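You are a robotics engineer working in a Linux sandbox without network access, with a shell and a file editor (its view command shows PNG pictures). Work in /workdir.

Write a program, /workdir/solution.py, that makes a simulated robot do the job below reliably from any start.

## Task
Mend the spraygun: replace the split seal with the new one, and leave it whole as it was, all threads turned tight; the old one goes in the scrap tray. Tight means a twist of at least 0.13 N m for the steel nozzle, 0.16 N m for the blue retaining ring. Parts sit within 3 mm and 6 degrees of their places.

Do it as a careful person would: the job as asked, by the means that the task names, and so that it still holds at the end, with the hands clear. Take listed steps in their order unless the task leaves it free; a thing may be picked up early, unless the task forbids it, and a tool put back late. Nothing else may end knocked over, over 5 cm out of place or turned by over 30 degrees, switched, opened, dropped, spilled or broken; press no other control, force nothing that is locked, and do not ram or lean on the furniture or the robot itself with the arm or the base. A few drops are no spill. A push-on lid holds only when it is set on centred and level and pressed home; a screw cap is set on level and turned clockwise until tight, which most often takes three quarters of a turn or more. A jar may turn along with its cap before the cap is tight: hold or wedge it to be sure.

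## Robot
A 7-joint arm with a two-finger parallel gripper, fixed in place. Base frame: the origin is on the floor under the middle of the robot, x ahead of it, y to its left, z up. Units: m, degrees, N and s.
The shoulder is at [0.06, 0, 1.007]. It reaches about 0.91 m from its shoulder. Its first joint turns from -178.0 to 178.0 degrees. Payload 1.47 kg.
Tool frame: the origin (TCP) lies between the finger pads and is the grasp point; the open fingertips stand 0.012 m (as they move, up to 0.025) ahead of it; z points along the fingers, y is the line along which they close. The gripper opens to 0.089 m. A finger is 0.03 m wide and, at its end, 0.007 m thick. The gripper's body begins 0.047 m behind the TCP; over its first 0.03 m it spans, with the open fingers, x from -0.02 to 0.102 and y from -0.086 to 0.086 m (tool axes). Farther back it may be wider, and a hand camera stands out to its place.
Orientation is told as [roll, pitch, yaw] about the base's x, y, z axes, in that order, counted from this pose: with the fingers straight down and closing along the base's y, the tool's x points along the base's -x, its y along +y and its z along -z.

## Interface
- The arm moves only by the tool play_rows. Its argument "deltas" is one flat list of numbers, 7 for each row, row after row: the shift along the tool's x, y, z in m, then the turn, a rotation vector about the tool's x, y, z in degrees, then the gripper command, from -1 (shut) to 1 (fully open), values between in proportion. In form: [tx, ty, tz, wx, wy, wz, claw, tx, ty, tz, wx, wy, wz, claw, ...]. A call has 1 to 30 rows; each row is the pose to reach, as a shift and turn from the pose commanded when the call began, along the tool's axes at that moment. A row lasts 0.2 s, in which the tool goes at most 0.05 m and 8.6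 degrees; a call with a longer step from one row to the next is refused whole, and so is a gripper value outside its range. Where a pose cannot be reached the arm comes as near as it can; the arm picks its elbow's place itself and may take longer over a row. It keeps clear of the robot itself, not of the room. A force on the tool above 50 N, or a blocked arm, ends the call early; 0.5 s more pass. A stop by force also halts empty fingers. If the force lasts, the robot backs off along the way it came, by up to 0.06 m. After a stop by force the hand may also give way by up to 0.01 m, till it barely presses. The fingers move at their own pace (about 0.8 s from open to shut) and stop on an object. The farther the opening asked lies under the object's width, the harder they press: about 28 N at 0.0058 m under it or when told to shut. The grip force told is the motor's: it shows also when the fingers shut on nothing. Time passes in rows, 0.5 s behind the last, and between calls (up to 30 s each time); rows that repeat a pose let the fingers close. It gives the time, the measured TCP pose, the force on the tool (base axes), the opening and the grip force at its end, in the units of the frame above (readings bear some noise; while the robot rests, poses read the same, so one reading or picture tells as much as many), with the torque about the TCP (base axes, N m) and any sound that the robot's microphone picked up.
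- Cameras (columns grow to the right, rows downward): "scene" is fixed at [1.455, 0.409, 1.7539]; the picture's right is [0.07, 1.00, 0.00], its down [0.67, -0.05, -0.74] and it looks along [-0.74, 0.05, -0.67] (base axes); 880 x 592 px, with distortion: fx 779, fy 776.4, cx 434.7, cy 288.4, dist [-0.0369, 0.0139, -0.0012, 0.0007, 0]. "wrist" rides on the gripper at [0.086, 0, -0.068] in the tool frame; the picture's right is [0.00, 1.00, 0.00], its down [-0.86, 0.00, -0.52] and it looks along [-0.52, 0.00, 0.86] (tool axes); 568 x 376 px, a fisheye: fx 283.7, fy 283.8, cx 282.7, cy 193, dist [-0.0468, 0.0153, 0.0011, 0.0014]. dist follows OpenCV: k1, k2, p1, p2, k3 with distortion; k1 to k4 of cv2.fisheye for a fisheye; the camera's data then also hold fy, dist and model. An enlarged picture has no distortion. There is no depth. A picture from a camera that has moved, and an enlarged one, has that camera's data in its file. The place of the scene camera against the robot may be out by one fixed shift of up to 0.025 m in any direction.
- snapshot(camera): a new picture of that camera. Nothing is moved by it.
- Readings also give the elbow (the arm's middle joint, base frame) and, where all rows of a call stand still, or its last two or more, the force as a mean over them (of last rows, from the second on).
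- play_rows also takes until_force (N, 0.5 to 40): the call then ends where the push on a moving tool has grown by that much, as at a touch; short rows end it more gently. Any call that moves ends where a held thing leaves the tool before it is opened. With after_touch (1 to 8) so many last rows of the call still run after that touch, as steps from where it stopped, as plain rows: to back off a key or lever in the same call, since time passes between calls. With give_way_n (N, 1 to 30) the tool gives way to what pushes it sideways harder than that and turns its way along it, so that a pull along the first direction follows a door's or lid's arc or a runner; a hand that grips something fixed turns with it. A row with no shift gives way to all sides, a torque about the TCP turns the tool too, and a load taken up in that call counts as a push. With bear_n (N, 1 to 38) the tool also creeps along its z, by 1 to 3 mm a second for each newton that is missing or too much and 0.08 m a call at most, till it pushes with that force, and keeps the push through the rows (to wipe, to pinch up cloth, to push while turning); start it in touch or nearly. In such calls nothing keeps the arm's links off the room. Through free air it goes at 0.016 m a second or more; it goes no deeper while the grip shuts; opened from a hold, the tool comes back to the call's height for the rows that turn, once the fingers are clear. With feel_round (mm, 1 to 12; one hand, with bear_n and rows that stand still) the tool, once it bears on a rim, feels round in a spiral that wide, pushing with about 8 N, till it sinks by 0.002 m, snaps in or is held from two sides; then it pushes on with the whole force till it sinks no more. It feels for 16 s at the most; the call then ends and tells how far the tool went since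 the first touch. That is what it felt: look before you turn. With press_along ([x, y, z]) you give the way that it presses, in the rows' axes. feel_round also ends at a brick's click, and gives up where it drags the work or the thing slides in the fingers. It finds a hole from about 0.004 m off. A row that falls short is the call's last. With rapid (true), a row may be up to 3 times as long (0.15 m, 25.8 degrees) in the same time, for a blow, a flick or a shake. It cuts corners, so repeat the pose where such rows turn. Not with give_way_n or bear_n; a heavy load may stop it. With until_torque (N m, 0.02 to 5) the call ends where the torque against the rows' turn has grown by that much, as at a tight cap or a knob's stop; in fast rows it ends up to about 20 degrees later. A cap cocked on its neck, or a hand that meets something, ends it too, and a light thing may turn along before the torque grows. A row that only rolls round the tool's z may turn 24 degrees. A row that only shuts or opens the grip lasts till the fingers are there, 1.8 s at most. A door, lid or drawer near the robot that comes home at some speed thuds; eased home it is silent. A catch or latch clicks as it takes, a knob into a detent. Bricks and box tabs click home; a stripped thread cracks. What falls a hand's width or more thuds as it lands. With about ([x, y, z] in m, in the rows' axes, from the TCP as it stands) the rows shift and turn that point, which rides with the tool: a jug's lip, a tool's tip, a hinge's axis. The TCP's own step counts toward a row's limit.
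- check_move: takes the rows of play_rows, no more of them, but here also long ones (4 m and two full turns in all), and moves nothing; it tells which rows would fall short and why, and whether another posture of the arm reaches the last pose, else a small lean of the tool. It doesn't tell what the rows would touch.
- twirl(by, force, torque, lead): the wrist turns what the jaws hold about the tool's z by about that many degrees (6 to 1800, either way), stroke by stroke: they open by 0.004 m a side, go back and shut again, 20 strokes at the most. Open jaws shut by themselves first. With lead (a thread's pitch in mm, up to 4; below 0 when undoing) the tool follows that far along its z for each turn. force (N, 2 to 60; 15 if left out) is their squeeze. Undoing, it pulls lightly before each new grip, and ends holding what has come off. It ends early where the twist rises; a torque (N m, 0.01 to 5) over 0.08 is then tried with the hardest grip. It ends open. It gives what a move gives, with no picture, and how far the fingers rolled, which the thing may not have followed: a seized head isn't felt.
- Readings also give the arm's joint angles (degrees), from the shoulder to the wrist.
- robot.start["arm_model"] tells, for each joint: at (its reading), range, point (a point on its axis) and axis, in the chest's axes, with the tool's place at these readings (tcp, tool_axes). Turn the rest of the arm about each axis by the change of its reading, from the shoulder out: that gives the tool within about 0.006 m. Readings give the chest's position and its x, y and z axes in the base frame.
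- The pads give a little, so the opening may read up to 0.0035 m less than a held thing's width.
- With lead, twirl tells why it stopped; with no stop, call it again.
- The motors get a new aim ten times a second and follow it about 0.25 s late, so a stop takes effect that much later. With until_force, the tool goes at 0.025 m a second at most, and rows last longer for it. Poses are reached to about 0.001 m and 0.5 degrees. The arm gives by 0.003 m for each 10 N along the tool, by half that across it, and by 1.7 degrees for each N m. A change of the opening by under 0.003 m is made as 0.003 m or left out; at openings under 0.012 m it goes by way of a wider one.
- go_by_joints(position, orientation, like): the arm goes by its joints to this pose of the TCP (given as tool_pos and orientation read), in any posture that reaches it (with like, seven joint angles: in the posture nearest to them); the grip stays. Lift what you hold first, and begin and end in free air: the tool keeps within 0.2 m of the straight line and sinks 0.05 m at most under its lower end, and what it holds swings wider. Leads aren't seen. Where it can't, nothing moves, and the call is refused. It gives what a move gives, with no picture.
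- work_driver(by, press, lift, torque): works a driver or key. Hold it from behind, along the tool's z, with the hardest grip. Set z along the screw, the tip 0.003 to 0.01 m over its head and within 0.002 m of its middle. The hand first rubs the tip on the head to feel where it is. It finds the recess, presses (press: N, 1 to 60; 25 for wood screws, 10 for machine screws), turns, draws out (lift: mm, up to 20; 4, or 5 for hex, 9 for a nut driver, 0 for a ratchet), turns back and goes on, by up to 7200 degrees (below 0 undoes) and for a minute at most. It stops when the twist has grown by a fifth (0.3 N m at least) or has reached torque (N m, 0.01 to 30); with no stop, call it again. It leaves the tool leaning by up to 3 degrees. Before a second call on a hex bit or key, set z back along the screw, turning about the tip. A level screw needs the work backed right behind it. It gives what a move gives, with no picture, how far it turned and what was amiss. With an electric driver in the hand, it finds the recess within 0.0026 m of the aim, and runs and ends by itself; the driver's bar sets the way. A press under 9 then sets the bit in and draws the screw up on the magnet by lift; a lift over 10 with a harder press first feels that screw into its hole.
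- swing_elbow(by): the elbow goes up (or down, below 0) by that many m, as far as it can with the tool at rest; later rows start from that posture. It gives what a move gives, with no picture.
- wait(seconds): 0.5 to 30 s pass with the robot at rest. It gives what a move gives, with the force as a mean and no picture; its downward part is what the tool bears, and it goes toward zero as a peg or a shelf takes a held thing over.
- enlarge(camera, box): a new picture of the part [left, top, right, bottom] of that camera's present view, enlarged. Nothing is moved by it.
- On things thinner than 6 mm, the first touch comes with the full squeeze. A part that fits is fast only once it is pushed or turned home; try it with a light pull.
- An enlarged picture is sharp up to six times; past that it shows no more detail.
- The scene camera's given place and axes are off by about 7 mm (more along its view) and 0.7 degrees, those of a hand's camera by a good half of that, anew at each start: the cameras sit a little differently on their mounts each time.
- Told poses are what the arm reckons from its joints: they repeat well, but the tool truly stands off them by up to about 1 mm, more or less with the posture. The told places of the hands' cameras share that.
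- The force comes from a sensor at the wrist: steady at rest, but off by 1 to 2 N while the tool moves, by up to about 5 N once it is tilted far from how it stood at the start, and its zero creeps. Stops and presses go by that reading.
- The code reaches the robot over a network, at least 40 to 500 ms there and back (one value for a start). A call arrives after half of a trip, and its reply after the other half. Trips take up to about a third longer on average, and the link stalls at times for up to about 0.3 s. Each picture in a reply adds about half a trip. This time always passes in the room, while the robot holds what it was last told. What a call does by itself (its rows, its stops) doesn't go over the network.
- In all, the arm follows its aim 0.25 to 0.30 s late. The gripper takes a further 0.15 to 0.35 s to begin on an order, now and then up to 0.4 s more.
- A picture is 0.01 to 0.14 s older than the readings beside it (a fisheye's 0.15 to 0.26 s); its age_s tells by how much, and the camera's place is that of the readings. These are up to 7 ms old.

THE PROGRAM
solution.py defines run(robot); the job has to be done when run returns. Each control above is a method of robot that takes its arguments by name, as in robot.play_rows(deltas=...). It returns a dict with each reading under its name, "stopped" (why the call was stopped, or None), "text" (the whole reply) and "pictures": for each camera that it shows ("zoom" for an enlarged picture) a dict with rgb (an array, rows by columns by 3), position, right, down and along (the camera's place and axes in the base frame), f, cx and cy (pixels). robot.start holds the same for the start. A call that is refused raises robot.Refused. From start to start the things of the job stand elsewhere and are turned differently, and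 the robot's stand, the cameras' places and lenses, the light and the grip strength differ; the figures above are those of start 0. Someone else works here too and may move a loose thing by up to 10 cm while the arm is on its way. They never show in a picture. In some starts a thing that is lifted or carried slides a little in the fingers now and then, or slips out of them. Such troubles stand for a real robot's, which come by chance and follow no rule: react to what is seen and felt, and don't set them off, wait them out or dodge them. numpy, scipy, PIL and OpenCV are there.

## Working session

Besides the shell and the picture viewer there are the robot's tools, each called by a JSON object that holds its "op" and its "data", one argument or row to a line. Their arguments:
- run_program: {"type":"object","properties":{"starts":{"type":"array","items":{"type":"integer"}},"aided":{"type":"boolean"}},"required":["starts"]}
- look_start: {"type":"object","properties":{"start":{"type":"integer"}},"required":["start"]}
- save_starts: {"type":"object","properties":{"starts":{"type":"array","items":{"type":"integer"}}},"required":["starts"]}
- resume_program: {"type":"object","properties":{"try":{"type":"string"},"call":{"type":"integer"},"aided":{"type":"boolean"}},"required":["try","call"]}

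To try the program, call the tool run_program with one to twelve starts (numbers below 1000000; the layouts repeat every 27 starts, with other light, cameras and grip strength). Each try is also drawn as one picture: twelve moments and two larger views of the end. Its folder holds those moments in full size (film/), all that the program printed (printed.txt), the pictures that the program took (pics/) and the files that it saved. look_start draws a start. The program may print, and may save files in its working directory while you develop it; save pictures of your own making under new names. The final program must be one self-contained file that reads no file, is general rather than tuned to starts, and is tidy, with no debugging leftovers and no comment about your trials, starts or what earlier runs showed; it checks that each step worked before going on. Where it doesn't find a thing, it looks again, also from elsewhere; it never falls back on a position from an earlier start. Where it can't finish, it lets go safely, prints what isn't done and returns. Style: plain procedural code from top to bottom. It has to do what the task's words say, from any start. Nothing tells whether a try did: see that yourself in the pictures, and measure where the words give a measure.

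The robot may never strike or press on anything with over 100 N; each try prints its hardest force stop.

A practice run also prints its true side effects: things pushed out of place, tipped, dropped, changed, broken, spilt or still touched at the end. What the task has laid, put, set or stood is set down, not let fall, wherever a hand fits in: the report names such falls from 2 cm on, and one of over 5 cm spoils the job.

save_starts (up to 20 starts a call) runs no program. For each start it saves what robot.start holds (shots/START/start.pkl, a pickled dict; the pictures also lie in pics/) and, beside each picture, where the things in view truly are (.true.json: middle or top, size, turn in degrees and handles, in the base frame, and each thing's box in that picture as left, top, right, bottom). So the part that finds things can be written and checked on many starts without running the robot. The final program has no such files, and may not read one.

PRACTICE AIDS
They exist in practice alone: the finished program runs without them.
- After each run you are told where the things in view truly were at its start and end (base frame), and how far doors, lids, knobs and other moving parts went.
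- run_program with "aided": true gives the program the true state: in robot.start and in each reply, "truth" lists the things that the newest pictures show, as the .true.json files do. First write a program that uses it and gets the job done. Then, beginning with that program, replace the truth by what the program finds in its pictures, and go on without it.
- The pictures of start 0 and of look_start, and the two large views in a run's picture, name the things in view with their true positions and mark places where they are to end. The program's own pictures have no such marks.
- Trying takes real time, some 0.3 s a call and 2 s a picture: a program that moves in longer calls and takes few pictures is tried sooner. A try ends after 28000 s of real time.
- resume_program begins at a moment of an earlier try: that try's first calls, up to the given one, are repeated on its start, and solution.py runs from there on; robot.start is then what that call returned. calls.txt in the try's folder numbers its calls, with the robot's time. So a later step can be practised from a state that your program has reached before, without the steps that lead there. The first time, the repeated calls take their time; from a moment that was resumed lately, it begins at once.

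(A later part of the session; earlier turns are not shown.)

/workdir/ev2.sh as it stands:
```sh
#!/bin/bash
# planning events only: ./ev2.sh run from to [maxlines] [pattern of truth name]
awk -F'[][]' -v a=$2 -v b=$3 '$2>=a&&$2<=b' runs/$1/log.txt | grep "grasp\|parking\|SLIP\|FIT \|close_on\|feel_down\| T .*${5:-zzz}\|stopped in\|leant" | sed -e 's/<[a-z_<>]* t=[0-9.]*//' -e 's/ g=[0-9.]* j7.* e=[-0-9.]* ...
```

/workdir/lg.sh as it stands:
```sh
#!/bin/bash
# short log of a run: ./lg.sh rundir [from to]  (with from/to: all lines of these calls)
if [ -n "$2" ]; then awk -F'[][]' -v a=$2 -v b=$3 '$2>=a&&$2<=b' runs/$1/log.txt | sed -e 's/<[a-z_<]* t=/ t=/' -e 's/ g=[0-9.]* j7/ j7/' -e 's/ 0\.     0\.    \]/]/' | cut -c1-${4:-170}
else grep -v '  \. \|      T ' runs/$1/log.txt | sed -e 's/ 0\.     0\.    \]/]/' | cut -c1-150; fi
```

{"op": "run_program", "data": {
  "starts": [34,35,42,53,57,62,75,76,77,78,79,80],
  "aided": true
}}

```text
start 34: the program ran to its end; ended at 4114 s after 1468 calls; force stops 0; side effects: none; picture: runs/021_start34/film.png
truly, at the start (base frame, m): new seal middle [0.188, 0.568, 0.744], turned 147.0 degrees; brass air cap middle [0.297, 0.523, 0.911], turned -45.0 degrees; blue retaining ring middle [0.297, 0.523, 0.883], turned -45.0 degrees; scrap tray top [0.292, 0.338, 0.744], turned -23.0 degrees
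truly, at the end (base frame, m): new seal middle [0.297, 0.524, 0.879], turned 137.0 degrees; black air baffle middle [0.297, 0.524, 0.888], turned -45.0 degrees; brass air cap middle [0.417, 0.453, 0.758], turned -64.0 degrees; steel nozzle middle [0.417, 0.569, 0.749], turned -174.0 degrees; blue retaining ring middle [0.178, 0.464, 0.756], turned 48.0 degrees; split seal middle [0.293, 0.339, 0.748], turned -38.0 degrees; scrap tray top [0.292, 0.338, 0.744], turned -23.0 degrees; scrap tray middle [0.292, 0.338, 0.751], turned -23.0 degrees
Stopped: the nozzle could not be picked up. Not done: fit the nozzle, fit the air cap, fit the retaining ring, check the air cap and the scrap tray.

start 35: the program ran to its end; ended at 1044 s after 482 calls; force stops 0; side effects: none; picture: runs/021_start35/film.png
truly, at the start (base frame, m): new seal middle [0.068, 0.671, 0.744], turned 32.0 degrees; brass air cap middle [0.191, 0.629, 0.911], turned -45.0 degrees; steel nozzle middle [0.191, 0.629, 0.905], turned -45.0 degrees; blue retaining ring middle [0.191, 0.629, 0.883], turned -45.0 degrees; scrap tray top [0.106, 0.519, 0.744], turned -29.0 degrees; leaflet middle [0.347, 0.3, 0.873], turned -49.0 degrees
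truly, at the end (base frame, m): brass air cap middle [0.191, 0.63, 0.911], turned -45.0 degrees; steel nozzle middle [0.191, 0.629, 0.905], turned -19.0 degrees; blue retaining ring middle [0.191, 0.629, 0.883], turned 34.0 degrees; split seal middle [0.104, 0.519, 0.748], turned -16.0 degrees; scrap tray top [0.106, 0.519, 0.744], turned -29.0 degrees; scrap tray middle [0.106, 0.519, 0.751], turned -29.0 degrees; leaflet middle [0.347, 0.3, 0.873], turned -49.0 degrees
The spraygun has its new seal and is whole and tight again; the old seal is in the scrap tray.

start 42: the program ran to its end; ended at 718 s after 261 calls; force stops 0; side effects: none; picture: runs/021_start42/film.png
truly, at the start (base frame, m): new seal middle [0.555, 0.079, 0.744], turned -12.0 degrees; brass air cap middle [0.58, -0.04, 0.911], turned -90.0 degrees; steel nozzle middle [0.58, -0.04, 0.905], turned -90.0 degrees; blue retaining ring middle [0.58, -0.04, 0.883], turned -90.0 degrees; scrap tray top [0.622, -0.197, 0.744], turned -76.0 degrees
truly, at the end (base frame, m): new seal middle [0.552, 0.059, 0.744], turned -18.0 degrees; black air baffle middle [0.48, -0.179, 0.745], turned -90.0 degrees; brass air cap middle [0.46, -0.09, 0.758], turned -110.0 degrees; steel nozzle middle [0.68, 0.04, 0.752], turned -99.0 degrees; blue retaining ring middle [0.47, 0.03, 0.756], turned 2.0 degrees; split seal middle [0.621, -0.195, 0.748], turned -108.0 degrees; scrap tray top [0.622, -0.197, 0.744], turned -76.0 degrees; scrap tray middle [0.622, -0.197, 0.751], turned -76.0 degrees; folded white shorts middle [0.926, -0.043, 0.764], turned 91.0 degrees; folded white shorts middle [0.933, -0.029, 0.748], turned 89.0 degrees
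Stopped: the wrist was held up. Not done: fit the new seal, fit the baffle, fit the nozzle, fit the air cap, fit the retaining ring, check the air cap and the scrap tray.

start 53: the program ran to its end; ended at 1125 s after 496 calls; force stops 0; side effects: none; picture: runs/021_start53/film.png
truly, at the start (base frame, m): new seal middle [0.189, 0.549, 0.744], turned 43.0 degrees; brass air cap middle [0.27, 0.59, 0.911], turned 90.0 degrees; blue retaining ring middle [0.27, 0.59, 0.883], turned 90.0 degrees; scrap tray top [0.409, 0.578, 0.744], turned -57.0 degrees; folded white shorts middle [-0.076, 0.593, 0.764], turned -89.0 degrees; folded white shorts middle [-0.083, 0.579, 0.748], turned -91.0 degrees
truly, at the end (base frame, m): brass air cap middle [0.27, 0.59, 0.911], turned 90.0 degrees; steel nozzle middle [0.27, 0.59, 0.905], turned 93.0 degrees; blue retaining ring middle [0.27, 0.59, 0.883], turned 136.0 degrees; split seal middle [0.411, 0.575, 0.748], turned 48.0 degrees; scrap tray top [0.409, 0.578, 0.744], turned -57.0 degrees; scrap tray middle [0.409, 0.578, 0.751], turned -57.0 degrees
The spraygun has its new seal and is whole and tight again; the old seal is in the scrap tray.

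start 57: the program ran to its end; ended at 866 s after 395 calls; force stops 0; side effects: none; picture: runs/021_start57/film.png
truly, at the start (base frame, m): new seal middle [0.046, 0.44, 0.744], turned 45.0 degrees; brass air cap middle [0.226, 0.523, 0.911], turned -45.0 degrees; blue retaining ring middle [0.226, 0.523, 0.883], turned -45.0 degrees; scrap tray top [0.269, 0.345, 0.744], turned -47.0 degrees; leaflet middle [0.524, 0.169, 0.873], turned -46.0 degrees
truly, at the end (base frame, m): brass air cap middle [0.226, 0.523, 0.911], turned -46.0 degrees; steel nozzle middle [0.226, 0.523, 0.905], turned -74.0 degrees; blue retaining ring middle [0.226, 0.523, 0.883], turned 48.0 degrees; split seal middle [0.266, 0.347, 0.748], turned 5.0 degrees; scrap tray top [0.269, 0.345, 0.744], turned -47.0 degrees; scrap tray middle [0.269, 0.345, 0.751], turned -47.0 degrees
The spraygun has its new seal and is whole and tight again; the old seal is in the scrap tray.

start 62: the program ran to its end; ended at 1018 s after 394 calls; force stops 0; side effects: none; picture: runs/021_start62/film.png
truly, at the start (base frame, m): new seal middle [0.068, 0.671, 0.744], turned 32.0 degrees; brass air cap middle [0.191, 0.629, 0.911], turned -45.0 degrees; blue retaining ring middle [0.191, 0.629, 0.883], turned -45.0 degrees; scrap tray top [0.106, 0.519, 0.744], turned -29.0 degrees
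truly, at the end (base frame, m): brass air cap middle [0.191, 0.63, 0.911], turned -45.0 degrees; steel nozzle middle [0.191, 0.629, 0.905], turned -17.0 degrees; blue retaining ring middle [0.191, 0.629, 0.883], turned 20.0 degrees; split seal middle [0.106, 0.52, 0.748], turned 41.0 degrees; scrap tray top [0.106, 0.519, 0.744], turned -29.0 degrees; scrap tray middle [0.106, 0.519, 0.751], turned -29.0 degrees; leaflet middle [0.347, 0.3, 0.873], turned -49.0 degrees
The spraygun has its new seal and is whole and tight again; the old seal is in the scrap tray.

start 75: the program ran to its end; ended at 956 s after 386 calls; force stops 0; side effects: none; picture: runs/021_start75/film.png
truly, at the start (base frame, m): new seal middle [0.152, 0.553, 0.744], turned 114.0 degrees; brass air cap middle [0.297, 0.523, 0.911], turned -45.0 degrees; blue retaining ring middle [0.297, 0.523, 0.883], turned -45.0 degrees; scrap tray top [0.195, 0.417, 0.744], turned -57.0 degrees
truly, at the end (base frame, m): brass air cap middle [0.297, 0.524, 0.911], turned -44.0 degrees; steel nozzle middle [0.297, 0.523, 0.905], turned -37.0 degrees; blue retaining ring middle [0.297, 0.523, 0.883], turned -37.0 degrees; split seal middle [0.195, 0.42, 0.748], turned -74.0 degrees; scrap tray top [0.195, 0.417, 0.744], turned -57.0 degrees; scrap tray middle [0.195, 0.417, 0.751], turned -57.0 degrees
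The spraygun has its new seal and is whole and tight again; the old seal is in the scrap tray.

start 76: the program ran to its end; ended at 874 s after 413 calls; force stops 0; side effects: none; picture: runs/021_start76/film.png
truly, at the start (base frame, m): new seal middle [0.191, 0.554, 0.744], turned 91.0 degrees; brass air cap middle [0.297, 0.594, 0.911], turned -45.0 degrees; blue retaining ring middle [0.297, 0.594, 0.883], turned -45.0 degrees; scrap tray top [0.288, 0.45, 0.744], turned -76.0 degrees
truly, at the end (base frame, m): brass air cap middle [0.297, 0.594, 0.911], turned -45.0 degrees; steel nozzle middle [0.297, 0.594, 0.905], turned -35.0 degrees; blue retaining ring middle [0.297, 0.594, 0.883], turned -154.0 degrees; split seal middle [0.288, 0.453, 0.748], turned -116.0 degrees; scrap tray top [0.288, 0.45, 0.744], turned -76.0 degrees; scrap tray middle [0.288, 0.45, 0.751], turned -76.0 degrees
The spraygun has its new seal and is whole and tight again; the old seal is in the scrap tray.

start 77: the program ran to its end; ended at 974 s after 393 calls; force stops 0; side effects: none; picture: runs/021_start77/film.png
truly, at the start (base frame, m): new seal middle [0.207, 0.524, 0.744], turned -4.0 degrees; brass air cap middle [0.332, 0.488, 0.911], turned -45.0 degrees; blue retaining ring middle [0.332, 0.488, 0.883], turned -45.0 degrees; scrap tray top [0.313, 0.303, 0.744], turned -70.0 degrees; scrap tray middle [0.313, 0.303, 0.751], turned -70.0 degrees
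truly, at the end (base frame, m): brass air cap middle [0.333, 0.488, 0.911], turned -45.0 degrees; steel nozzle middle [0.332, 0.488, 0.905], turned -135.0 degrees; blue retaining ring middle [0.332, 0.488, 0.883], turned 52.0 degrees; split seal middle [0.313, 0.304, 0.748], turned -10.0 degrees; scrap tray top [0.313, 0.303, 0.744], turned -70.0 degrees; scrap tray middle [0.313, 0.303, 0.751], turned -70.0 degrees
The spraygun has its new seal and is whole and tight again; the old seal is in the scrap tray.

start 78: the program ran to its end; ended at 976 s after 429 calls; force stops 0; side effects: none; picture: runs/021_start78/film.png
truly, at the start (base frame, m): new seal middle [0.177, 0.419, 0.744], turned 119.0 degrees; brass air cap middle [0.262, 0.488, 0.911], turned -45.0 degrees; blue retaining ring middle [0.262, 0.488, 0.883], turned -45.0 degrees; scrap tray top [0.226, 0.306, 0.744], turned -56.0 degrees; scrap tray middle [0.226, 0.306, 0.751], turned -56.0 degrees
truly, at the end (base frame, m): brass air cap middle [0.262, 0.489, 0.911], turned -45.0 degrees; steel nozzle middle [0.262, 0.488, 0.905], turned 1.0 degrees; blue retaining ring middle [0.262, 0.488, 0.883], turned 13.0 degrees; split seal middle [0.223, 0.307, 0.748], turned -81.0 degrees; scrap tray top [0.226, 0.306, 0.744], turned -56.0 degrees; scrap tray middle [0.226, 0.306, 0.751], turned -56.0 degrees
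The spraygun has its new seal and is whole and tight again; the old seal is in the scrap tray.

start 79: the program ran to its end; ended at 980 s after 431 calls; force stops 0; side effects: none; picture: runs/021_start79/film.png
truly, at the start (base frame, m): new seal middle [0.22, 0.336, 0.744], turned -35.0 degrees; brass air cap middle [0.297, 0.453, 0.911], turned -45.0 degrees; blue retaining ring middle [0.297, 0.453, 0.883], turned -45.0 degrees; scrap tray top [0.345, 0.313, 0.744], turned -55.0 degrees; leaflet middle [0.555, 0.104, 0.873], turned -41.0 degrees
truly, at the end (base frame, m): brass air cap middle [0.297, 0.452, 0.911], turned -47.0 degrees; steel nozzle middle [0.297, 0.453, 0.905], turned -98.0 degrees; blue retaining ring middle [0.297, 0.453, 0.883], turned 46.0 degrees; split seal middle [0.344, 0.315, 0.748], turned 2.0 degrees; scrap tray top [0.345, 0.313, 0.744], turned -55.0 degrees; scrap tray middle [0.345, 0.313, 0.751], turned -55.0 degrees
The spraygun has its new seal and is whole and tight again; the old seal is in the scrap tray.

start 80: the program ran to its end; ended at 1318 s after 477 calls; force stops 0; side effects: none; picture: runs/021_start80/film.png
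truly, at the start (base frame, m): new seal middle [0.189, 0.549, 0.744], turned 43.0 degrees; brass air cap middle [0.27, 0.59, 0.911], turned 90.0 degrees; blue retaining ring middle [0.27, 0.59, 0.883], turned 90.0 degrees; scrap tray top [0.409, 0.578, 0.744], turned -57.0 degrees
truly, at the end (base frame, m): brass air cap middle [0.27, 0.59, 0.911], turned 89.0 degrees; steel nozzle middle [0.27, 0.59, 0.905], turned -43.0 degrees; blue retaining ring middle [0.27, 0.59, 0.883], turned 109.0 degrees; split seal middle [0.41, 0.577, 0.748], turned 81.0 degrees; scrap tray top [0.409, 0.578, 0.744], turned -57.0 degrees; scrap tray middle [0.409, 0.578, 0.751], turned -57.0 degrees
The spraygun has its new seal and is whole and tight again; the old seal is in the scrap tray.
```

```bash
cd /workdir; for d in runs/021_*; do echo $d $(grep SLIP $d/log.txt | tr '\n' ' ') slides $(grep 'shift in tool' $d/log.txt | sed 's/.*tool//' | tr -d '[]' | awk '{ if ($1*$1+$3*$3>4 || $5*$5>9) k++; n++ } END {print k+0, n}'); done; ./lg.sh 021_start42 250 261 260 | grep -v ' T '
```

```text
runs/021_start34 [123] SLIP nozzle slides 0 7
runs/021_start35 slides 0 10
runs/021_start42 slides 0 5
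runs/021_start53 slides 0 12
runs/021_start57 slides 1 10
runs/021_start62 slides 2 10
runs/021_start75 slides 0 10
runs/021_start76 [67] SLIP retaining ring slides 0 10
runs/021_start77 slides 1 10
runs/021_start78 slides 2 12
runs/021_start79 slides 0 10
runs/021_start80 slides 1 10
[250]   . travel t=683.0 p=[0.5798, -0.0392, 0.9754] o=[-0.1, 0.0, -49.5] F=[0.0, 0.0, 0.3] M=0.01 w=0.0887 j7=40.3 j5=-169.8 e=0.01  
[251]   . roll_to t=685.0 p=[0.5797, -0.0395, 0.9754] o=[-0.2, -0.1, -139.6] F=[-0.7, -0.6, 0.0] M=0.01 w=0.0887 j7=120.0 j5=-148.1 e=0.03  
[252]   . travel t=686.3 p=[0.5807, -0.0384, 0.9756] o=[-0.2, -0.1, -139.5] F=[-0.3, 0.0, -0.1] M=0.01 w=0.0887 j7=120.1 j5=-148.0 e=0.03  
[253]   . travel t=688.2 p=[0.5792, -0.0392, 1.0105] o=[0.3, 0.0, -139.0] F=[-0.3, 0.3, 0.3] M=0.01 w=0.0887 j7=132.7 j5=-174.8 e=0.002  
[255] FALLEN 0.0 0.53 [ 0.4851 -0.17    0.7446] [-0.04 -0.05  1.  ]
[255] FALLEN 0.0 0.65 [ 0.4985 -0.1545  0.7835] [-0. -0.  1.]
[255] FIT bench new seal [ 0.4846 -0.1707  0.7407  0.      0.    ] d [-0.4 -1.6  0.2] q 0.0 like 0.0 [-0.09  0.15 -1.01]
[256] FALLEN 0.0 0.58 [0.478  0.0504 0.7554] [ 0.35  0.94 -0.03]
[256] FALLEN 0.0 0.63 [0.4895 0.0487 0.779 ] [ 0.31  0.95 -0.03]
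[256] FIT bench new seal [0.4835 0.0354 0.7406] d [-4.  -5.6  0. ] q 0.0 like 0.0 [-0.23  0.33 -0.58]
[257] FALLEN 0.43 0.39 [0.5506 0.0618 0.7554] [ 0.93 -0.37 -0.02]
[257] FALLEN 0.43 0.47 [0.5498 0.0588 0.7605] [ 0.98 -0.11 -0.17]
[257] FIT bench new seal [0.5536 0.0606 0.7407] d [ 8.6 -0.3  0.1] q 0.43 like 0.44 [-0.17  0.2   0.16]
[258] FALLEN 0.0 0.8 [0.4744 0.051  0.7557] [ 0.17  0.98 -0.11]
[258] FALLEN 0.0 0.75 [0.4752 0.051  0.7574] [ 0.19  0.98 -0.08]
[258] FIT bench new seal [0.4684 0.0514 0.7405] d [ 8.4 -7.  -0.1] q 0.0 like 0.0 [-0.06  0.15 -0.41]
[259]   . travel t=713.2 p=[0.5802, -0.0383, 0.9752] o=[0.3, -0.1, -139.0] F=[-0.7, -0.2, 0.0] M=0.01 w=0.0887 j7=129.1 j5=-168.4 e=0.012  
[260]   . roll_to t=715.1 p=[0.5788, -0.0393, 0.9746] o=[-0.2, 0.2, 154.5] F=[-0.6, -0.3, -0.2] M=0.0 w=0.0887 j7=175.5 j5=-126.8 e=0.057  {'out of reach, approached as far as the arm can': 'row 4 (row 4: joint 6, 7 at its end (1 is at the shoulder); short by 
[261]   . draw_back t=716.3 p=[0.5788, -0.0391, 0.9758] o=[-0.2, 0.3, 154.5] F=[-0.5, 0.0, 0.0] M=0.01 w=0.0887 j7=175.6 j5=-126.9 e=0.057  
```

```bash
cd /workdir && n=$(grep -m1 'SLIP nozzle' runs/021_start34/log.txt | sed 's/\].*//; s/\[//'); ./ev2.sh 021_start34 $((n-3)) 1468 600 nozzle | grep -v 'FIT bench [a-mo-z]\|FIT bench new' | sed -e 's/steel nozzle//' -e 's/nozzle //' -e 's/ w (.*)//' | cut -c1-120 | head -60
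```

```text
[121] T  [0.428, 0.544, 0.959] -115.0 0 [0.947, 0.97]
[123] . travel p=[0.4286, 0.5433, 0.8049] o=[-0.1, 0.0, -44.7] F=[-0.1, 0.2, -0.2] w=0.0 stop 7: the held thing left the
[123] T  [0.416, 0.569, 0.749] -172.0 126 [0.73, 0.769]
[123] SLIP nozzle
[130] FIT gun [0.2991 0.5218 0.8914] q 0.18
[134] FIT bench [0.4143 0.5654 0.7396] q 0.34
[135] FIT bench [0.4573 0.3372 0.7396] q 0.13
[136] FIT bench [0.5848 0.4861 0.7396] q 0.13
[137] FIT bench [0.2826 0.5685 0.7476] q 0.28
[142] FIT bench [0.1936 0.4567 0.7395] q 0.0
[143] FIT bench [0.4085 0.4569 0.7395] q 0.0
[144] FIT bench [0.1893 0.4809 0.7395] q 0.0
[145] FIT bench [0.302 0.4695 0.7476] q 0.21
[151] FIT bench [0.4143 0.5653 0.7396] q 0.35
[152] FIT bench [0.4162 0.4661 0.7396] q 0.0
[153] FIT bench [0.1832 0.4784 0.7396] q 0.0
[154] FIT bench [0.3481 0.5205 0.7474] q 0.3
[160] FIT bench [0.4187 0.5654 0.7398] q 0.41
[161] FIT bench [0.4178 0.4645 0.7395] q 0.0
[162] FIT bench [0.3552 0.5263 0.7475] q 0.36
[163] FIT bench [0.3328 0.5038 0.7512 1.0499 1.1737] q 0.71
[169] FIT bench [0.419 0.5719 0.7398] q 0.32
[170] FIT bench [0.1976 0.4578 0.7396] q 0.0
[171] FIT bench [ 0.3494 0.4711 0.751 -1.0656 -1.104 ] q 0.79
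[174] FIT gun baffle [0.2982 0.5225 0.8833] q 0.86
[177] . feel_down p=[0.2988, 0.5228, 0.9086] o=[0.1, 0.1, 110.5] F=[0.0, 0.2, -0.5] w=0.0483 
[178] . close_on p=[0.2986, 0.5229, 0.9089] o=[0.2, 0.0, 110.5] F=[-0.8, -0.1, 0.0] w=0.0335 
[182] FIT hand baffle [ 0.2988 0.5221 0.9492 -0.0009 0.0015] q 0.94
[182] parking baffle lean 0.1 off 0.0 axis [ 0. 0. -1.] [0.4184 0.5426 0.7395] -204.5379 0.1469
[186] T  [0.417, 0.569, 0.749] -173.0 126 [0.729, 0.769]
[187] T  [0.416, 0.569, 0.749] -172.0 126 [0.729, 0.769]
[188] . feel_down p=[0.4199, 0.5436, 0.789] o=[-0.7, -0.1, 155.5] F=[0.5, -0.2, 0.6] w=0.0335 stop 4
[188] T  [0.417, 0.569, 0.749] -173.0 126 [0.729, 0.769]
[189] T  [0.417, 0.569, 0.749] -174.0 125 [0.729, 0.769]
[197] FIT gun old seal [0.2985 0.5224 0.8755] q 0.83
[200] . feel_down p=[0.2982, 0.5226, 0.9006] o=[0.0, 0.0, 155.5] F=[0.1, 0.2, -0.4] w=0.044 
[201] . close_on p=[0.2982, 0.5226, 0.9007] o=[0.0, 0.0, 155.5] F=[0.1, 0.2, -0.4] w=0.0297 
[205] FIT hand old seal [0.2983 0.5227 0.9492 0.0015 0.0033] q 1.0
[209] . feel_down p=[0.2941, 0.3384, 0.77] o=[-0.1, 0.2, 162.9] F=[0.0, 0.0, -0.2] w=0.0297 stop 17
[212] grasp 0.0138 new seal lean 0.0 off 0.0 axis [ 0. 0. -1.] 35.4621 0.046 False
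[226] . feel_down p=[0.1889, 0.5674, 0.7667] o=[0.1, -0.1, 35.4] F=[0.1, -0.1, -0.4] w=0.0456 
[227] . close_on p=[0.1889, 0.5677, 0.767] o=[0.2, -0.1, 35.4] F=[0.3, 0.3, 2.3] w=0.0297 
[234] FIT hand new seal [ 0.2983 0.5226 0.9469 -0.0077 -0.0041] q 0.99
[237] . feel_down p=[0.298, 0.523, 0.9021] o=[-0.2, 0.0, 25.6] F=[0.0, 0.0, 0.3] w=0.0297 stop 24
[241] FIT gun new seal [0.298 0.5227 0.8754] q 0.87
[241] grasp 0.0166 baffle lean 0.0 off 0.0 axis [ 0. 0. -1.] -39.5379 0.05 False
[251] . feel_down p=[0.4305, 0.5317, 0.7667] o=[0.2, 0.2, -39.4] F=[0.0, 0.1, -0.3] w=0.05 
[252] . close_on p=[0.4302, 0.5318, 0.7666] o=[-0.2, -0.1, -39.8] F=[-0.1, -0.3, 0.0] w=0.034 
[259] FIT hand baffle [ 0.2989 0.5231 0.9479 -0.0114 0.0029] q 0.96
[262] . feel_down p=[0.2985, 0.5224, 0.9195] o=[-0.2, 0.7, -104.0] F=[0.2, -0.1, 0.1] w=0.034 stop 12
[263] . lower_onto_gun p=[0.2975, 0.523, 0.9095] o=[0.0, 1.0, -103.6] F=[0.4, -0.5, 0.0] w=0.034 stop 5: it sank and bea
[267] FIT gun baffle [0.2982 0.5232 0.8829] q 0.92
[270] FIT gun baffle [0.2981 0.5233 0.8831] q 0.92
[270] grasp 0.0001 lean -16.0 off -0.011 axis [-0.97 0.05 0.24] -227.0379 0.0412 False
[276] FIT bench [ 0.3347 0.4699 0.7509 -1.1469 1.099 ] q 0.63
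[276] grasp 0.0024 lean -22.0 off -0.011 axis [-0.05 -1. 0.04] -227.0379 0.0415 False
[280] FIT bench [0.3475 0.4845 0.7393] q 0.38
[284] FIT bench [0.422 0.5703 0.7393] q 0.27
[285] FIT bench [0.3567 0.5129 0.7474] q 0.26
[286] FIT bench [0.3474 0.4844 0.7391] q 0.36
```

```bash
cd /workdir && ./lg.sh 021_start42 196 250 400 | grep -v ' T \|FALLEN' | sed -e 's/ F=.* w=/ w=/' -e 's/ d \[.*\] q/ q/' -e 's/ like.*//' | cut -c1-200; for d in runs/021_*; do echo $d $(grep -o 'j5=[-0-9.]*' $d/log.txt | cut -c4- | sort -n | sed -n '1p;$p'); done
```

```text
[196]   . creep t=550.1 p=[0.5367, 0.0744, 0.8254] o=[0.0, -16.3, -34.3] w=0.0389 j7=-108.2 j5=-31.5 e=-0.021  
[197] FIT bench new seal [0.5517 0.0649 0.741 ] q 1.0
[198]   . creep t=552.3 p=[0.5373, 0.075, 0.8102] o=[0.2, -15.8, -34.3] w=0.0389 j7=-106.5 j5=-33.4 e=-0.024  
[199]   . feel_down t=555.3 p=[0.5374, 0.0754, 0.7706] o=[0.2, -15.8, -34.3] w=0.0389 j7=-99.3 j5=-41.5 e=-0.031  
[200]   . close_on t=557.1 p=[0.5373, 0.0754, 0.7715] o=[0.2, -15.9, -34.6] w=0.0 j7=-99.1 j5=-41.4 e=-0.031  
[201]   . close_on t=558.3 p=[0.5373, 0.0754, 0.7715] o=[0.2, -15.9, -34.6] w=0.0 j7=-99.1 j5=-41.4 e=-0.031  
[202]   . open_to t=560.0 p=[0.5365, 0.0746, 0.7702] o=[0.2, -15.9, -34.6] w=0.0389 j7=-99.0 j5=-41.6 e=-0.031  
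[202] grasp -0.0157 new seal lean 45.0 off 0.011 axis [ 0.71  0.   -0.71] w (0.03, 0.03) -221.8738 0.046 True
[203]   . travel t=564.9 p=[0.5369, 0.0752, 0.9754] o=[0.2, -15.9, -34.5] w=0.0389 j7=-125.2 j5=-12.8 e=0.008  
[204]   . travel t=567.0 p=[0.5802, -0.0392, 0.9752] o=[0.0, -0.1, -34.5] w=0.0389 j7=-148.5 j5=-1.8 e=-0.007  
[205]   . roll_to t=569.8 p=[0.5803, -0.0386, 0.9752] o=[-0.2, -0.1, 155.6] w=0.0389 j7=19.7 j5=0.6 e=0.002  
[206]   . roll_to t=571.0 p=[0.5803, -0.0386, 0.9753] o=[-0.2, -0.1, 138.0] w=0.0389 j7=37.1 j5=0.9 e=0.003  
[207]   . creep t=577.5 p=[0.5304, 0.0839, 0.9753] o=[0.2, 45.1, 138.1] w=0.0389 j7=103.4 j5=-56.3 e=0.01  
[208]   . open_to t=578.9 p=[0.5305, 0.0837, 0.9752] o=[0.2, 45.1, 138.1] w=0.0461 j7=103.4 j5=-56.3 e=0.01  
[210] FIT bench new seal [0.552  0.0576 0.7408] q 1.0
[210] grasp -0.0194 new seal lean 45.0 off 0.008 axis [ 0.71  0.   -0.71] w (0.03, 0.03) -169.3738 0.046 True
[211]   . travel t=585.1 p=[0.5805, -0.0391, 0.9751] o=[0.0, 0.3, 138.1] w=0.0461 j7=37.3 j5=0.5 e=0.002  
[212]   . roll_to t=586.8 p=[0.5805, -0.0393, 0.9758] o=[0.0, 0.0, -169.3] w=0.0461 j7=-15.1 j5=0.1 e=0.001  
[213]   . creep t=592.2 p=[0.5266, 0.0531, 0.9757] o=[0.2, 44.9, -169.4] w=0.0461 j7=-24.8 j5=24.3 e=-0.01  
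[214]   . open_to t=593.2 p=[0.5267, 0.0532, 0.9758] o=[0.2, 44.9, -169.4] w=0.0461 j7=-24.8 j5=24.3 e=-0.01  
[216] FIT bench new seal [0.5504 0.058  0.7408] q 1.0
[217]   . creep t=601.4 p=[0.5252, 0.0535, 0.8296] o=[0.0, 44.9, -169.5] w=0.0461 j7=-28.7 j5=17.4 e=-0.078  
[218]   . creep t=602.6 p=[0.5252, 0.0534, 0.8254] o=[0.0, 44.9, -169.4] w=0.0461 j7=-29.5 j5=17.7 e=-0.08  
[219] FIT bench new seal [0.5497 0.0569 0.7405] q 1.0
[220]   . creep t=605.0 p=[0.5247, 0.0521, 0.8104] o=[0.0, 44.9, -169.5] w=0.0461 j7=-32.0 j5=17.7 e=-0.092  
[221]   . raise_elbow t=606.6 p=[0.5246, 0.0521, 0.81] o=[0.1, 45.0, -169.0] w=0.0461 j7=-9.0 j5=-1.7 e=-0.031  {'out of reach, approached as far as the arm can': 'row 1'}
[222]   . feel_down t=609.8 p=[0.5247, 0.052, 0.7705] o=[0.0, 45.1, -169.0] w=0.0461 j7=-26.6 j5=9.2 e=-0.085  
[223]   . close_on t=611.7 p=[0.5245, 0.052, 0.7695] o=[0.0, 45.0, -169.0] w=0.0 j7=-26.7 j5=9.1 e=-0.085  
[224]   . close_on t=612.9 p=[0.5245, 0.0519, 0.7695] o=[0.1, 45.0, -169.0] w=0.0 j7=-26.7 j5=9.1 e=-0.085  
[225]   . open_to t=614.5 p=[0.5245, 0.0519, 0.7695] o=[0.0, 45.0, -169.0] w=0.0455 j7=-26.7 j5=9.1 e=-0.085  
[225] grasp -0.0195 new seal lean 0.0 off 0.004 axis [ 0.  0. -1.] w (0.03, 0.03) -184.3738 0.046 True
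[226]   . travel t=620.5 p=[0.5246, 0.0512, 0.9762] o=[-0.4, 45.2, -169.6] w=0.0455 j7=99.0 j5=-109.0 e=0.039  
[227]   . creep t=623.0 p=[0.5457, 0.0577, 0.9748] o=[0.4, -0.1, 175.6] w=0.0455 j7=162.8 j5=-135.6 e=0.08  
[228]   . raise_elbow t=624.4 p=[0.5454, 0.0578, 0.9753] o=[0.3, -0.1, 175.6] w=0.0455 j7=170.1 j5=-147.5 e=0.06  {'out of reach, approached as far as the arm can': 'row 1'}
[229]   . open_to t=625.4 p=[0.5454, 0.0578, 0.9751] o=[0.3, -0.1, 175.6] w=0.0455 j7=170.1 j5=-147.5 e=0.06  
[231] FIT bench nozzle [0.615  0.004  0.7488] q 0.5
[232] FIT bench nozzle [ 0.6117 -0.0498  0.7485  0.      0.    ] q 0.33
[233] FIT bench new seal [0.5525 0.0595 0.7406] q 0.54
[234]   . creep t=641.3 p=[0.5486, 0.0601, 0.8264] o=[0.0, 0.2, 175.6] w=0.0455 j7=163.8 j5=-140.9 e=0.076  
[235]   . creep t=642.5 p=[0.549, 0.0595, 0.8222] o=[-0.4, -0.1, 175.7] w=0.0455 j7=163.3 j5=-140.4 e=0.076  
[236] FIT bench new seal [0.5506 0.0608 0.7406] q 0.0
[237]   . open_to t=650.1 p=[0.549, 0.0595, 0.8223] o=[-0.4, -0.1, 175.6] w=0.0455 j7=163.3 j5=-140.4 e=0.076  
[238]   . travel t=652.4 p=[0.5486, 0.0595, 0.9759] o=[-0.4, -0.1, 175.6] w=0.0455 j7=168.4 j5=-144.0 e=0.063  
[239]   . open_to t=654.6 p=[0.5486, 0.0596, 0.9756] o=[-0.4, -0.1, 175.7] w=0.0887 j7=168.4 j5=-144.0 e=0.063  
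[241]   . travel t=657.0 p=[0.5806, -0.0386, 0.976] o=[0.0, 0.2, 175.6] w=0.0887 j7=160.6 j5=-139.3 e=0.041  
[242]   . roll_to t=659.6 p=[0.5808, -0.0391, 0.9761] o=[-0.1, -0.2, -49.0] w=0.0887 j7=34.7 j5=-159.3 e=0.019  
[243]   . travel t=660.8 p=[0.5804, -0.039, 0.975] o=[-0.1, -0.2, -49.1] w=0.0887 j7=34.8 j5=-159.3 e=0.02  
[244]   . travel t=662.5 p=[0.5783, -0.0394, 1.0099] o=[0.0, -0.1, -49.5] w=0.0887 j7=43.2 j5=-174.8 e=0.002  
[246] FIT bench new seal [ 0.4786 -0.1708  0.7406  0.      0.    ] q 0.0
[247] FIT bench new seal [0.5527 0.0603 0.7413] q 0.93
[248] FIT bench new seal [ 0.4617 -0.0823  0.7403  0.      0.    ] q 0.0
[249] FIT bench new seal [0.6801 0.041  0.7405] q 0.0
[250]   . travel t=683.0 p=[0.5798, -0.0392, 0.9754] o=[-0.1, 0.0, -49.5] w=0.0887 j7=40.3 j5=-169.8 e=0.01  
runs/021_start34 -29.7 48.1
runs/021_start35 -35.7 6.4
runs/021_start42 -174.8 24.3
runs/021_start53 -31.9 17.3
runs/021_start57 -29.8 6.9
runs/021_start62 -34.2 20.9
runs/021_start75 -31.6 5.7
runs/021_start76 -33.2 23.0
runs/021_start77 -27.1 9.1
runs/021_start78 -28.3 11.1
runs/021_start79 -25.9 14.1
runs/021_start80 -34.0 9.5
```

```bash
cd /workdir; wc -l src/*.py; cat src/p1_head.py src/p2_camera.py
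```

```text
   95 src/p1_head.py
   57 src/p2_camera.py
  250 src/p3_fit.py
  144 src/p4_colour.py
  191 src/p5_arm.py
  294 src/p6_plan.py
  260 src/p7_survey.py
  359 src/p8_steps.py
   40 src/z_dbg.py
 1690 total
"""Replaces the split seal of a spraygun that stands nose up in its holder.

The nose comes apart as ring, cap, nozzle, baffle and seal, and goes together the other way round.
Things are found by their colours and then measured by fitting their outlines to enlarged pictures.
Lengths are in metres; angles are in degrees, except in poses and in the camera's mount error.
"""
from functools import lru_cache
from types import SimpleNamespace

import cv2
import numpy as np
from scipy import ndimage
from scipy.optimize import least_squares
from scipy.spatial.transform import Rotation

UP = np.array([0.0, 0.0, 1.0])

# Each part has
#   its height; drums (radius, foot, top), rims (radius, height) and cones (two rims each): its outline;
#   face: a circle on its top face;
#   tint: its red, blue and brightness against the bench, if even; width and hold: where the fingers take it;
#   seat: the height of its foot over that of the fitted ring; clear: how far over its seat it is free of the gun;
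#   tilts: how its axis may stand when it has fallen over;
#   and a thread (pitch in mm, length, least twist in N m) or the angle after which its looks repeat.
RING = dict(name='retaining ring', height=0.033, drums=[(0.02455, 0, 0.033)], rims=[(0.0166, 0.033), (0.0205, 0)],
            face=(0.0206, 0.033), tint=(-0.43, 0.5, -0.25), width=0.049, hold=(0.006, 0.033),
            seat=0.0, clear=0.065, tilts=(90, 180), pitch=1.5, thread=0.0052, least_twist=0.16)
CAP = dict(name='air cap', height=0.036, drums=[(0.019, 0, 0.003), (0.016, 0.003, 0.0242)],
           rims=[(0.00465, 0.0242), (0.0125, 0)], face=(0.011, 0.0242), tint=(0.02, -0.32, 0.0), width=0.032,
           hold=(0.0075, 0.0242), seat=0.026, clear=0.026, tilts=(98, 131, 180), repeat=180)
NOZZLE = dict(name='nozzle', height=0.0235, drums=[(0.01158, 0, 0.012)],
              rims=[(0.0085, 0.012), (0.00305, 0.0235), (0.0065, 0)],
              cones=[(0.0085, 0.012, 0.00305, 0.019), (0.00305, 0.019, 0.00305, 0.0235)], face=(0.0098, 0.012),
              tint=(-0.14, 0.19, 0.1), width=0.023, hold=(0.0018, 0.012), seat=0.026, clear=0.012, tilts=(90,),
              pitch=1.0, thread=0.003, least_twist=0.13)
BAFFLE = dict(name='baffle', height=0.010, drums=[(0.017, 0, 0.010)], rims=[(0.0065, 0.010), (0.0065, 0)],
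              face=(0.0145, 0.010), tint=(-0.13, 0.21, -0.55), width=0.034, hold=(0.0015, 0.010),
              seat=0.016, clear=0.022, tilts=(90,), repeat=45)
OLD_SEAL = dict(name='old seal', height=0.008, drums=[(0.015, 0, 0.008)], rims=[(0.0065, 0.008), (0.0065, 0)],
                face=(0.011, 0.008), tint=None, width=0.030, hold=(0.0013, 0.008), seat=0.008, clear=0.030, tilts=(90,))
NEW_SEAL = dict(OLD_SEAL, name='new seal', tint=(-0.57, -0.13, 0.05))
PARTS = (RING, CAP, NOZZLE, BAFFLE, OLD_SEAL, NEW_SEAL)
CAP_IN_RING = dict(CAP, drums=[(0.016, 0.008, 0.0242)], hold=(0.0145, 0.0242))
NOSE = dict(drums=RING['drums'] + [(0.016, 0.033, 0.0502)], rims=[(0.0166, 0.033), (0.00465, 0.0502)])

# The gun and its holder as boxes (x from, x to, half width, top) over the bench, with the handle along -x.
GUN_BOXES = ((-0.05, 0.05, 0.045, 0.008), (-0.013, 0.013, 0.072, 0.012), (-0.146, -0.12, 0.007, 0.042),
             (-0.126, -0.07, 0.011, 0.059), (-0.07, 0.0, 0.011, 0.067), (-0.102, -0.06, 0.008, 0.087),
             (-0.06, 0.047, 0.008, 0.099), (0.025, 0.047, 0.022, 0.066), (-0.025, 0.025, 0.025, 0.19))
RING_OVER_BENCH = 0.127
TRAY = dict(half=(0.045, 0.055), rim=0.022, floor=0.004, tint=(0.47, 0.15, -0.4))
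TINT_WEIGHTS = np.array([1, 1, 0.3])

SHOULDER = np.array([0.06, 0.0, 1.007])
UPPER_ARM, FOREARM, ARM_LENGTH, HAND_LENGTH, WRIST_OFFSET = 0.2977, 0.351, 0.641, 0.2467, 0.076
FULL_OPENING = 0.089
LEAN_RANGE = (-28, 45)

# The map of the bench: its steps and size, and the least and the most that a nameless thing on it is taken to rise.
CELL, LEVEL, MAP_CELLS, LOW, TALL = 0.0025, 0.005, 289, 0.025, 0.28


class Trouble(Exception):
    """The job cannot go on."""


class Slip(Exception):
    """The part has left the fingers."""


def unit(v):
    return v / (np.linalg.norm(v, axis=-1, keepdims=True) + 1e-12)


def ramp(value, low, high):
    """0 at low, 1 at high, and level beyond them."""
    return np.clip((value - low) / (high - low), 0, 1)


def wrapped(angle, period=360):
    return (angle + period / 2) % period - period / 2


def turn_about_up(angle):
    return Rotation.from_euler('z', angle, degrees=True).as_matrix()


def circle(radius, height, count=16):
    a = np.linspace(0, 2 * np.pi, count, endpoint=False)
    return np.column_stack([radius * np.cos(a), radius * np.sin(a), np.full(count, height)])


def lattice(*ticks):
    """All combinations of these ticks, one to a row."""
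    return np.stack(np.meshgrid(*ticks, indexing='ij'), -1).reshape(-1, len(ticks))
# ---------------------------------------------------------------- cameras

def make_view(picture, correction=None):
    """A picture with its camera's place and axes; correction is the measured error of the mount."""
    axes = np.column_stack([picture['right'], picture['down'], picture['along']]).astype(float)
    view = dict(picture, told_axes=axes, told_place=np.array(picture['position'], float))
    view['log'] = np.log(picture['rgb'].astype(np.float32) + 12)
    return corrected(view, np.zeros(6) if correction is None else correction)


def corrected(view, correction):
    return dict(view, place=view['told_place'] + view['told_axes'] @ correction[:3],
                axes=view['told_axes'] @ Rotation.from_rotvec(correction[3:]).as_matrix())


def project(view, points):
    """Pixels of points of the base frame; what lies behind the camera goes far outside."""
    q = (np.asarray(points, float) - view['place']) @ view['axes']
    depth = np.maximum(q[..., 2], 1e-4)
    x, y = q[..., 0] / depth, q[..., 1] / depth
    r2 = x * x + y * y
    k = view.get('dist')
    if view.get('model') == 'fisheye':
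        r = np.sqrt(r2) + 1e-12
        a = np.arctan(r)
        s = a * a
        gain = a * (1 + s * (k[0] + s * (k[1] + s * (k[2] + s * k[3])))) / r
        x, y = x * gain, y * gain
    elif k is not None:
        r2 = np.minimum(r2, 4)
        gain = 1 + r2 * (k[0] + r2 * (k[1] + r2 * k[4]))
        x, y = (x * gain + 2 * k[2] * x * y + k[3] * (r2 + 2 * x * x),
                y * gain + 2 * k[3] * x * y + k[2] * (r2 + 2 * y * y))
    pixels = np.stack([view['cx'] + view['f'] * x, view['cy'] + view.get('fy', view['f']) * y], -1)
    return np.where(q[..., 2:] > 0.005, pixels, -1e4)


def rays(view, pixels):
    """Unit directions, in the base frame, through these pixels."""
    matrix = np.array([[view['f'], 0, view['cx']], [0, view.get('fy', view['f']), view['cy']], [0, 0, 1.0]])
    pixels = np.asarray(pixels, float).reshape(-1, 1, 2)
    undo = cv2.fisheye.undistortPoints if view.get('model') == 'fisheye' else cv2.undistortPoints
    flat = undo(pixels, matrix, np.array(view.get('dist', np.zeros(4)), float)).reshape(-1, 2)
    return unit(np.column_stack([flat, np.ones(len(flat))]) @ view['axes'].T)


def sample(image, pixels, outside=0.0):
    """The image's values at these pixels."""
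    flat = np.clip(pixels, -9, 9000).reshape(-1, 2).astype(np.float32)
    padded = np.vstack([flat, np.zeros((-len(flat) % 512, 2), np.float32)]).reshape(-1, 512, 2)
    got = cv2.remap(image, padded, None, cv2.INTER_LINEAR, borderValue=(outside,) * 4)
    return got.reshape((-1,) + image.shape[2:])[:len(flat)].reshape(pixels.shape[:-1] + image.shape[2:])


def in_picture(view, pixels, margin=2):
    height, width = view['rgb'].shape[:2]
    return np.all((pixels >= margin) & (pixels < [width - 1 - margin, height - 1 - margin]), -1)
```

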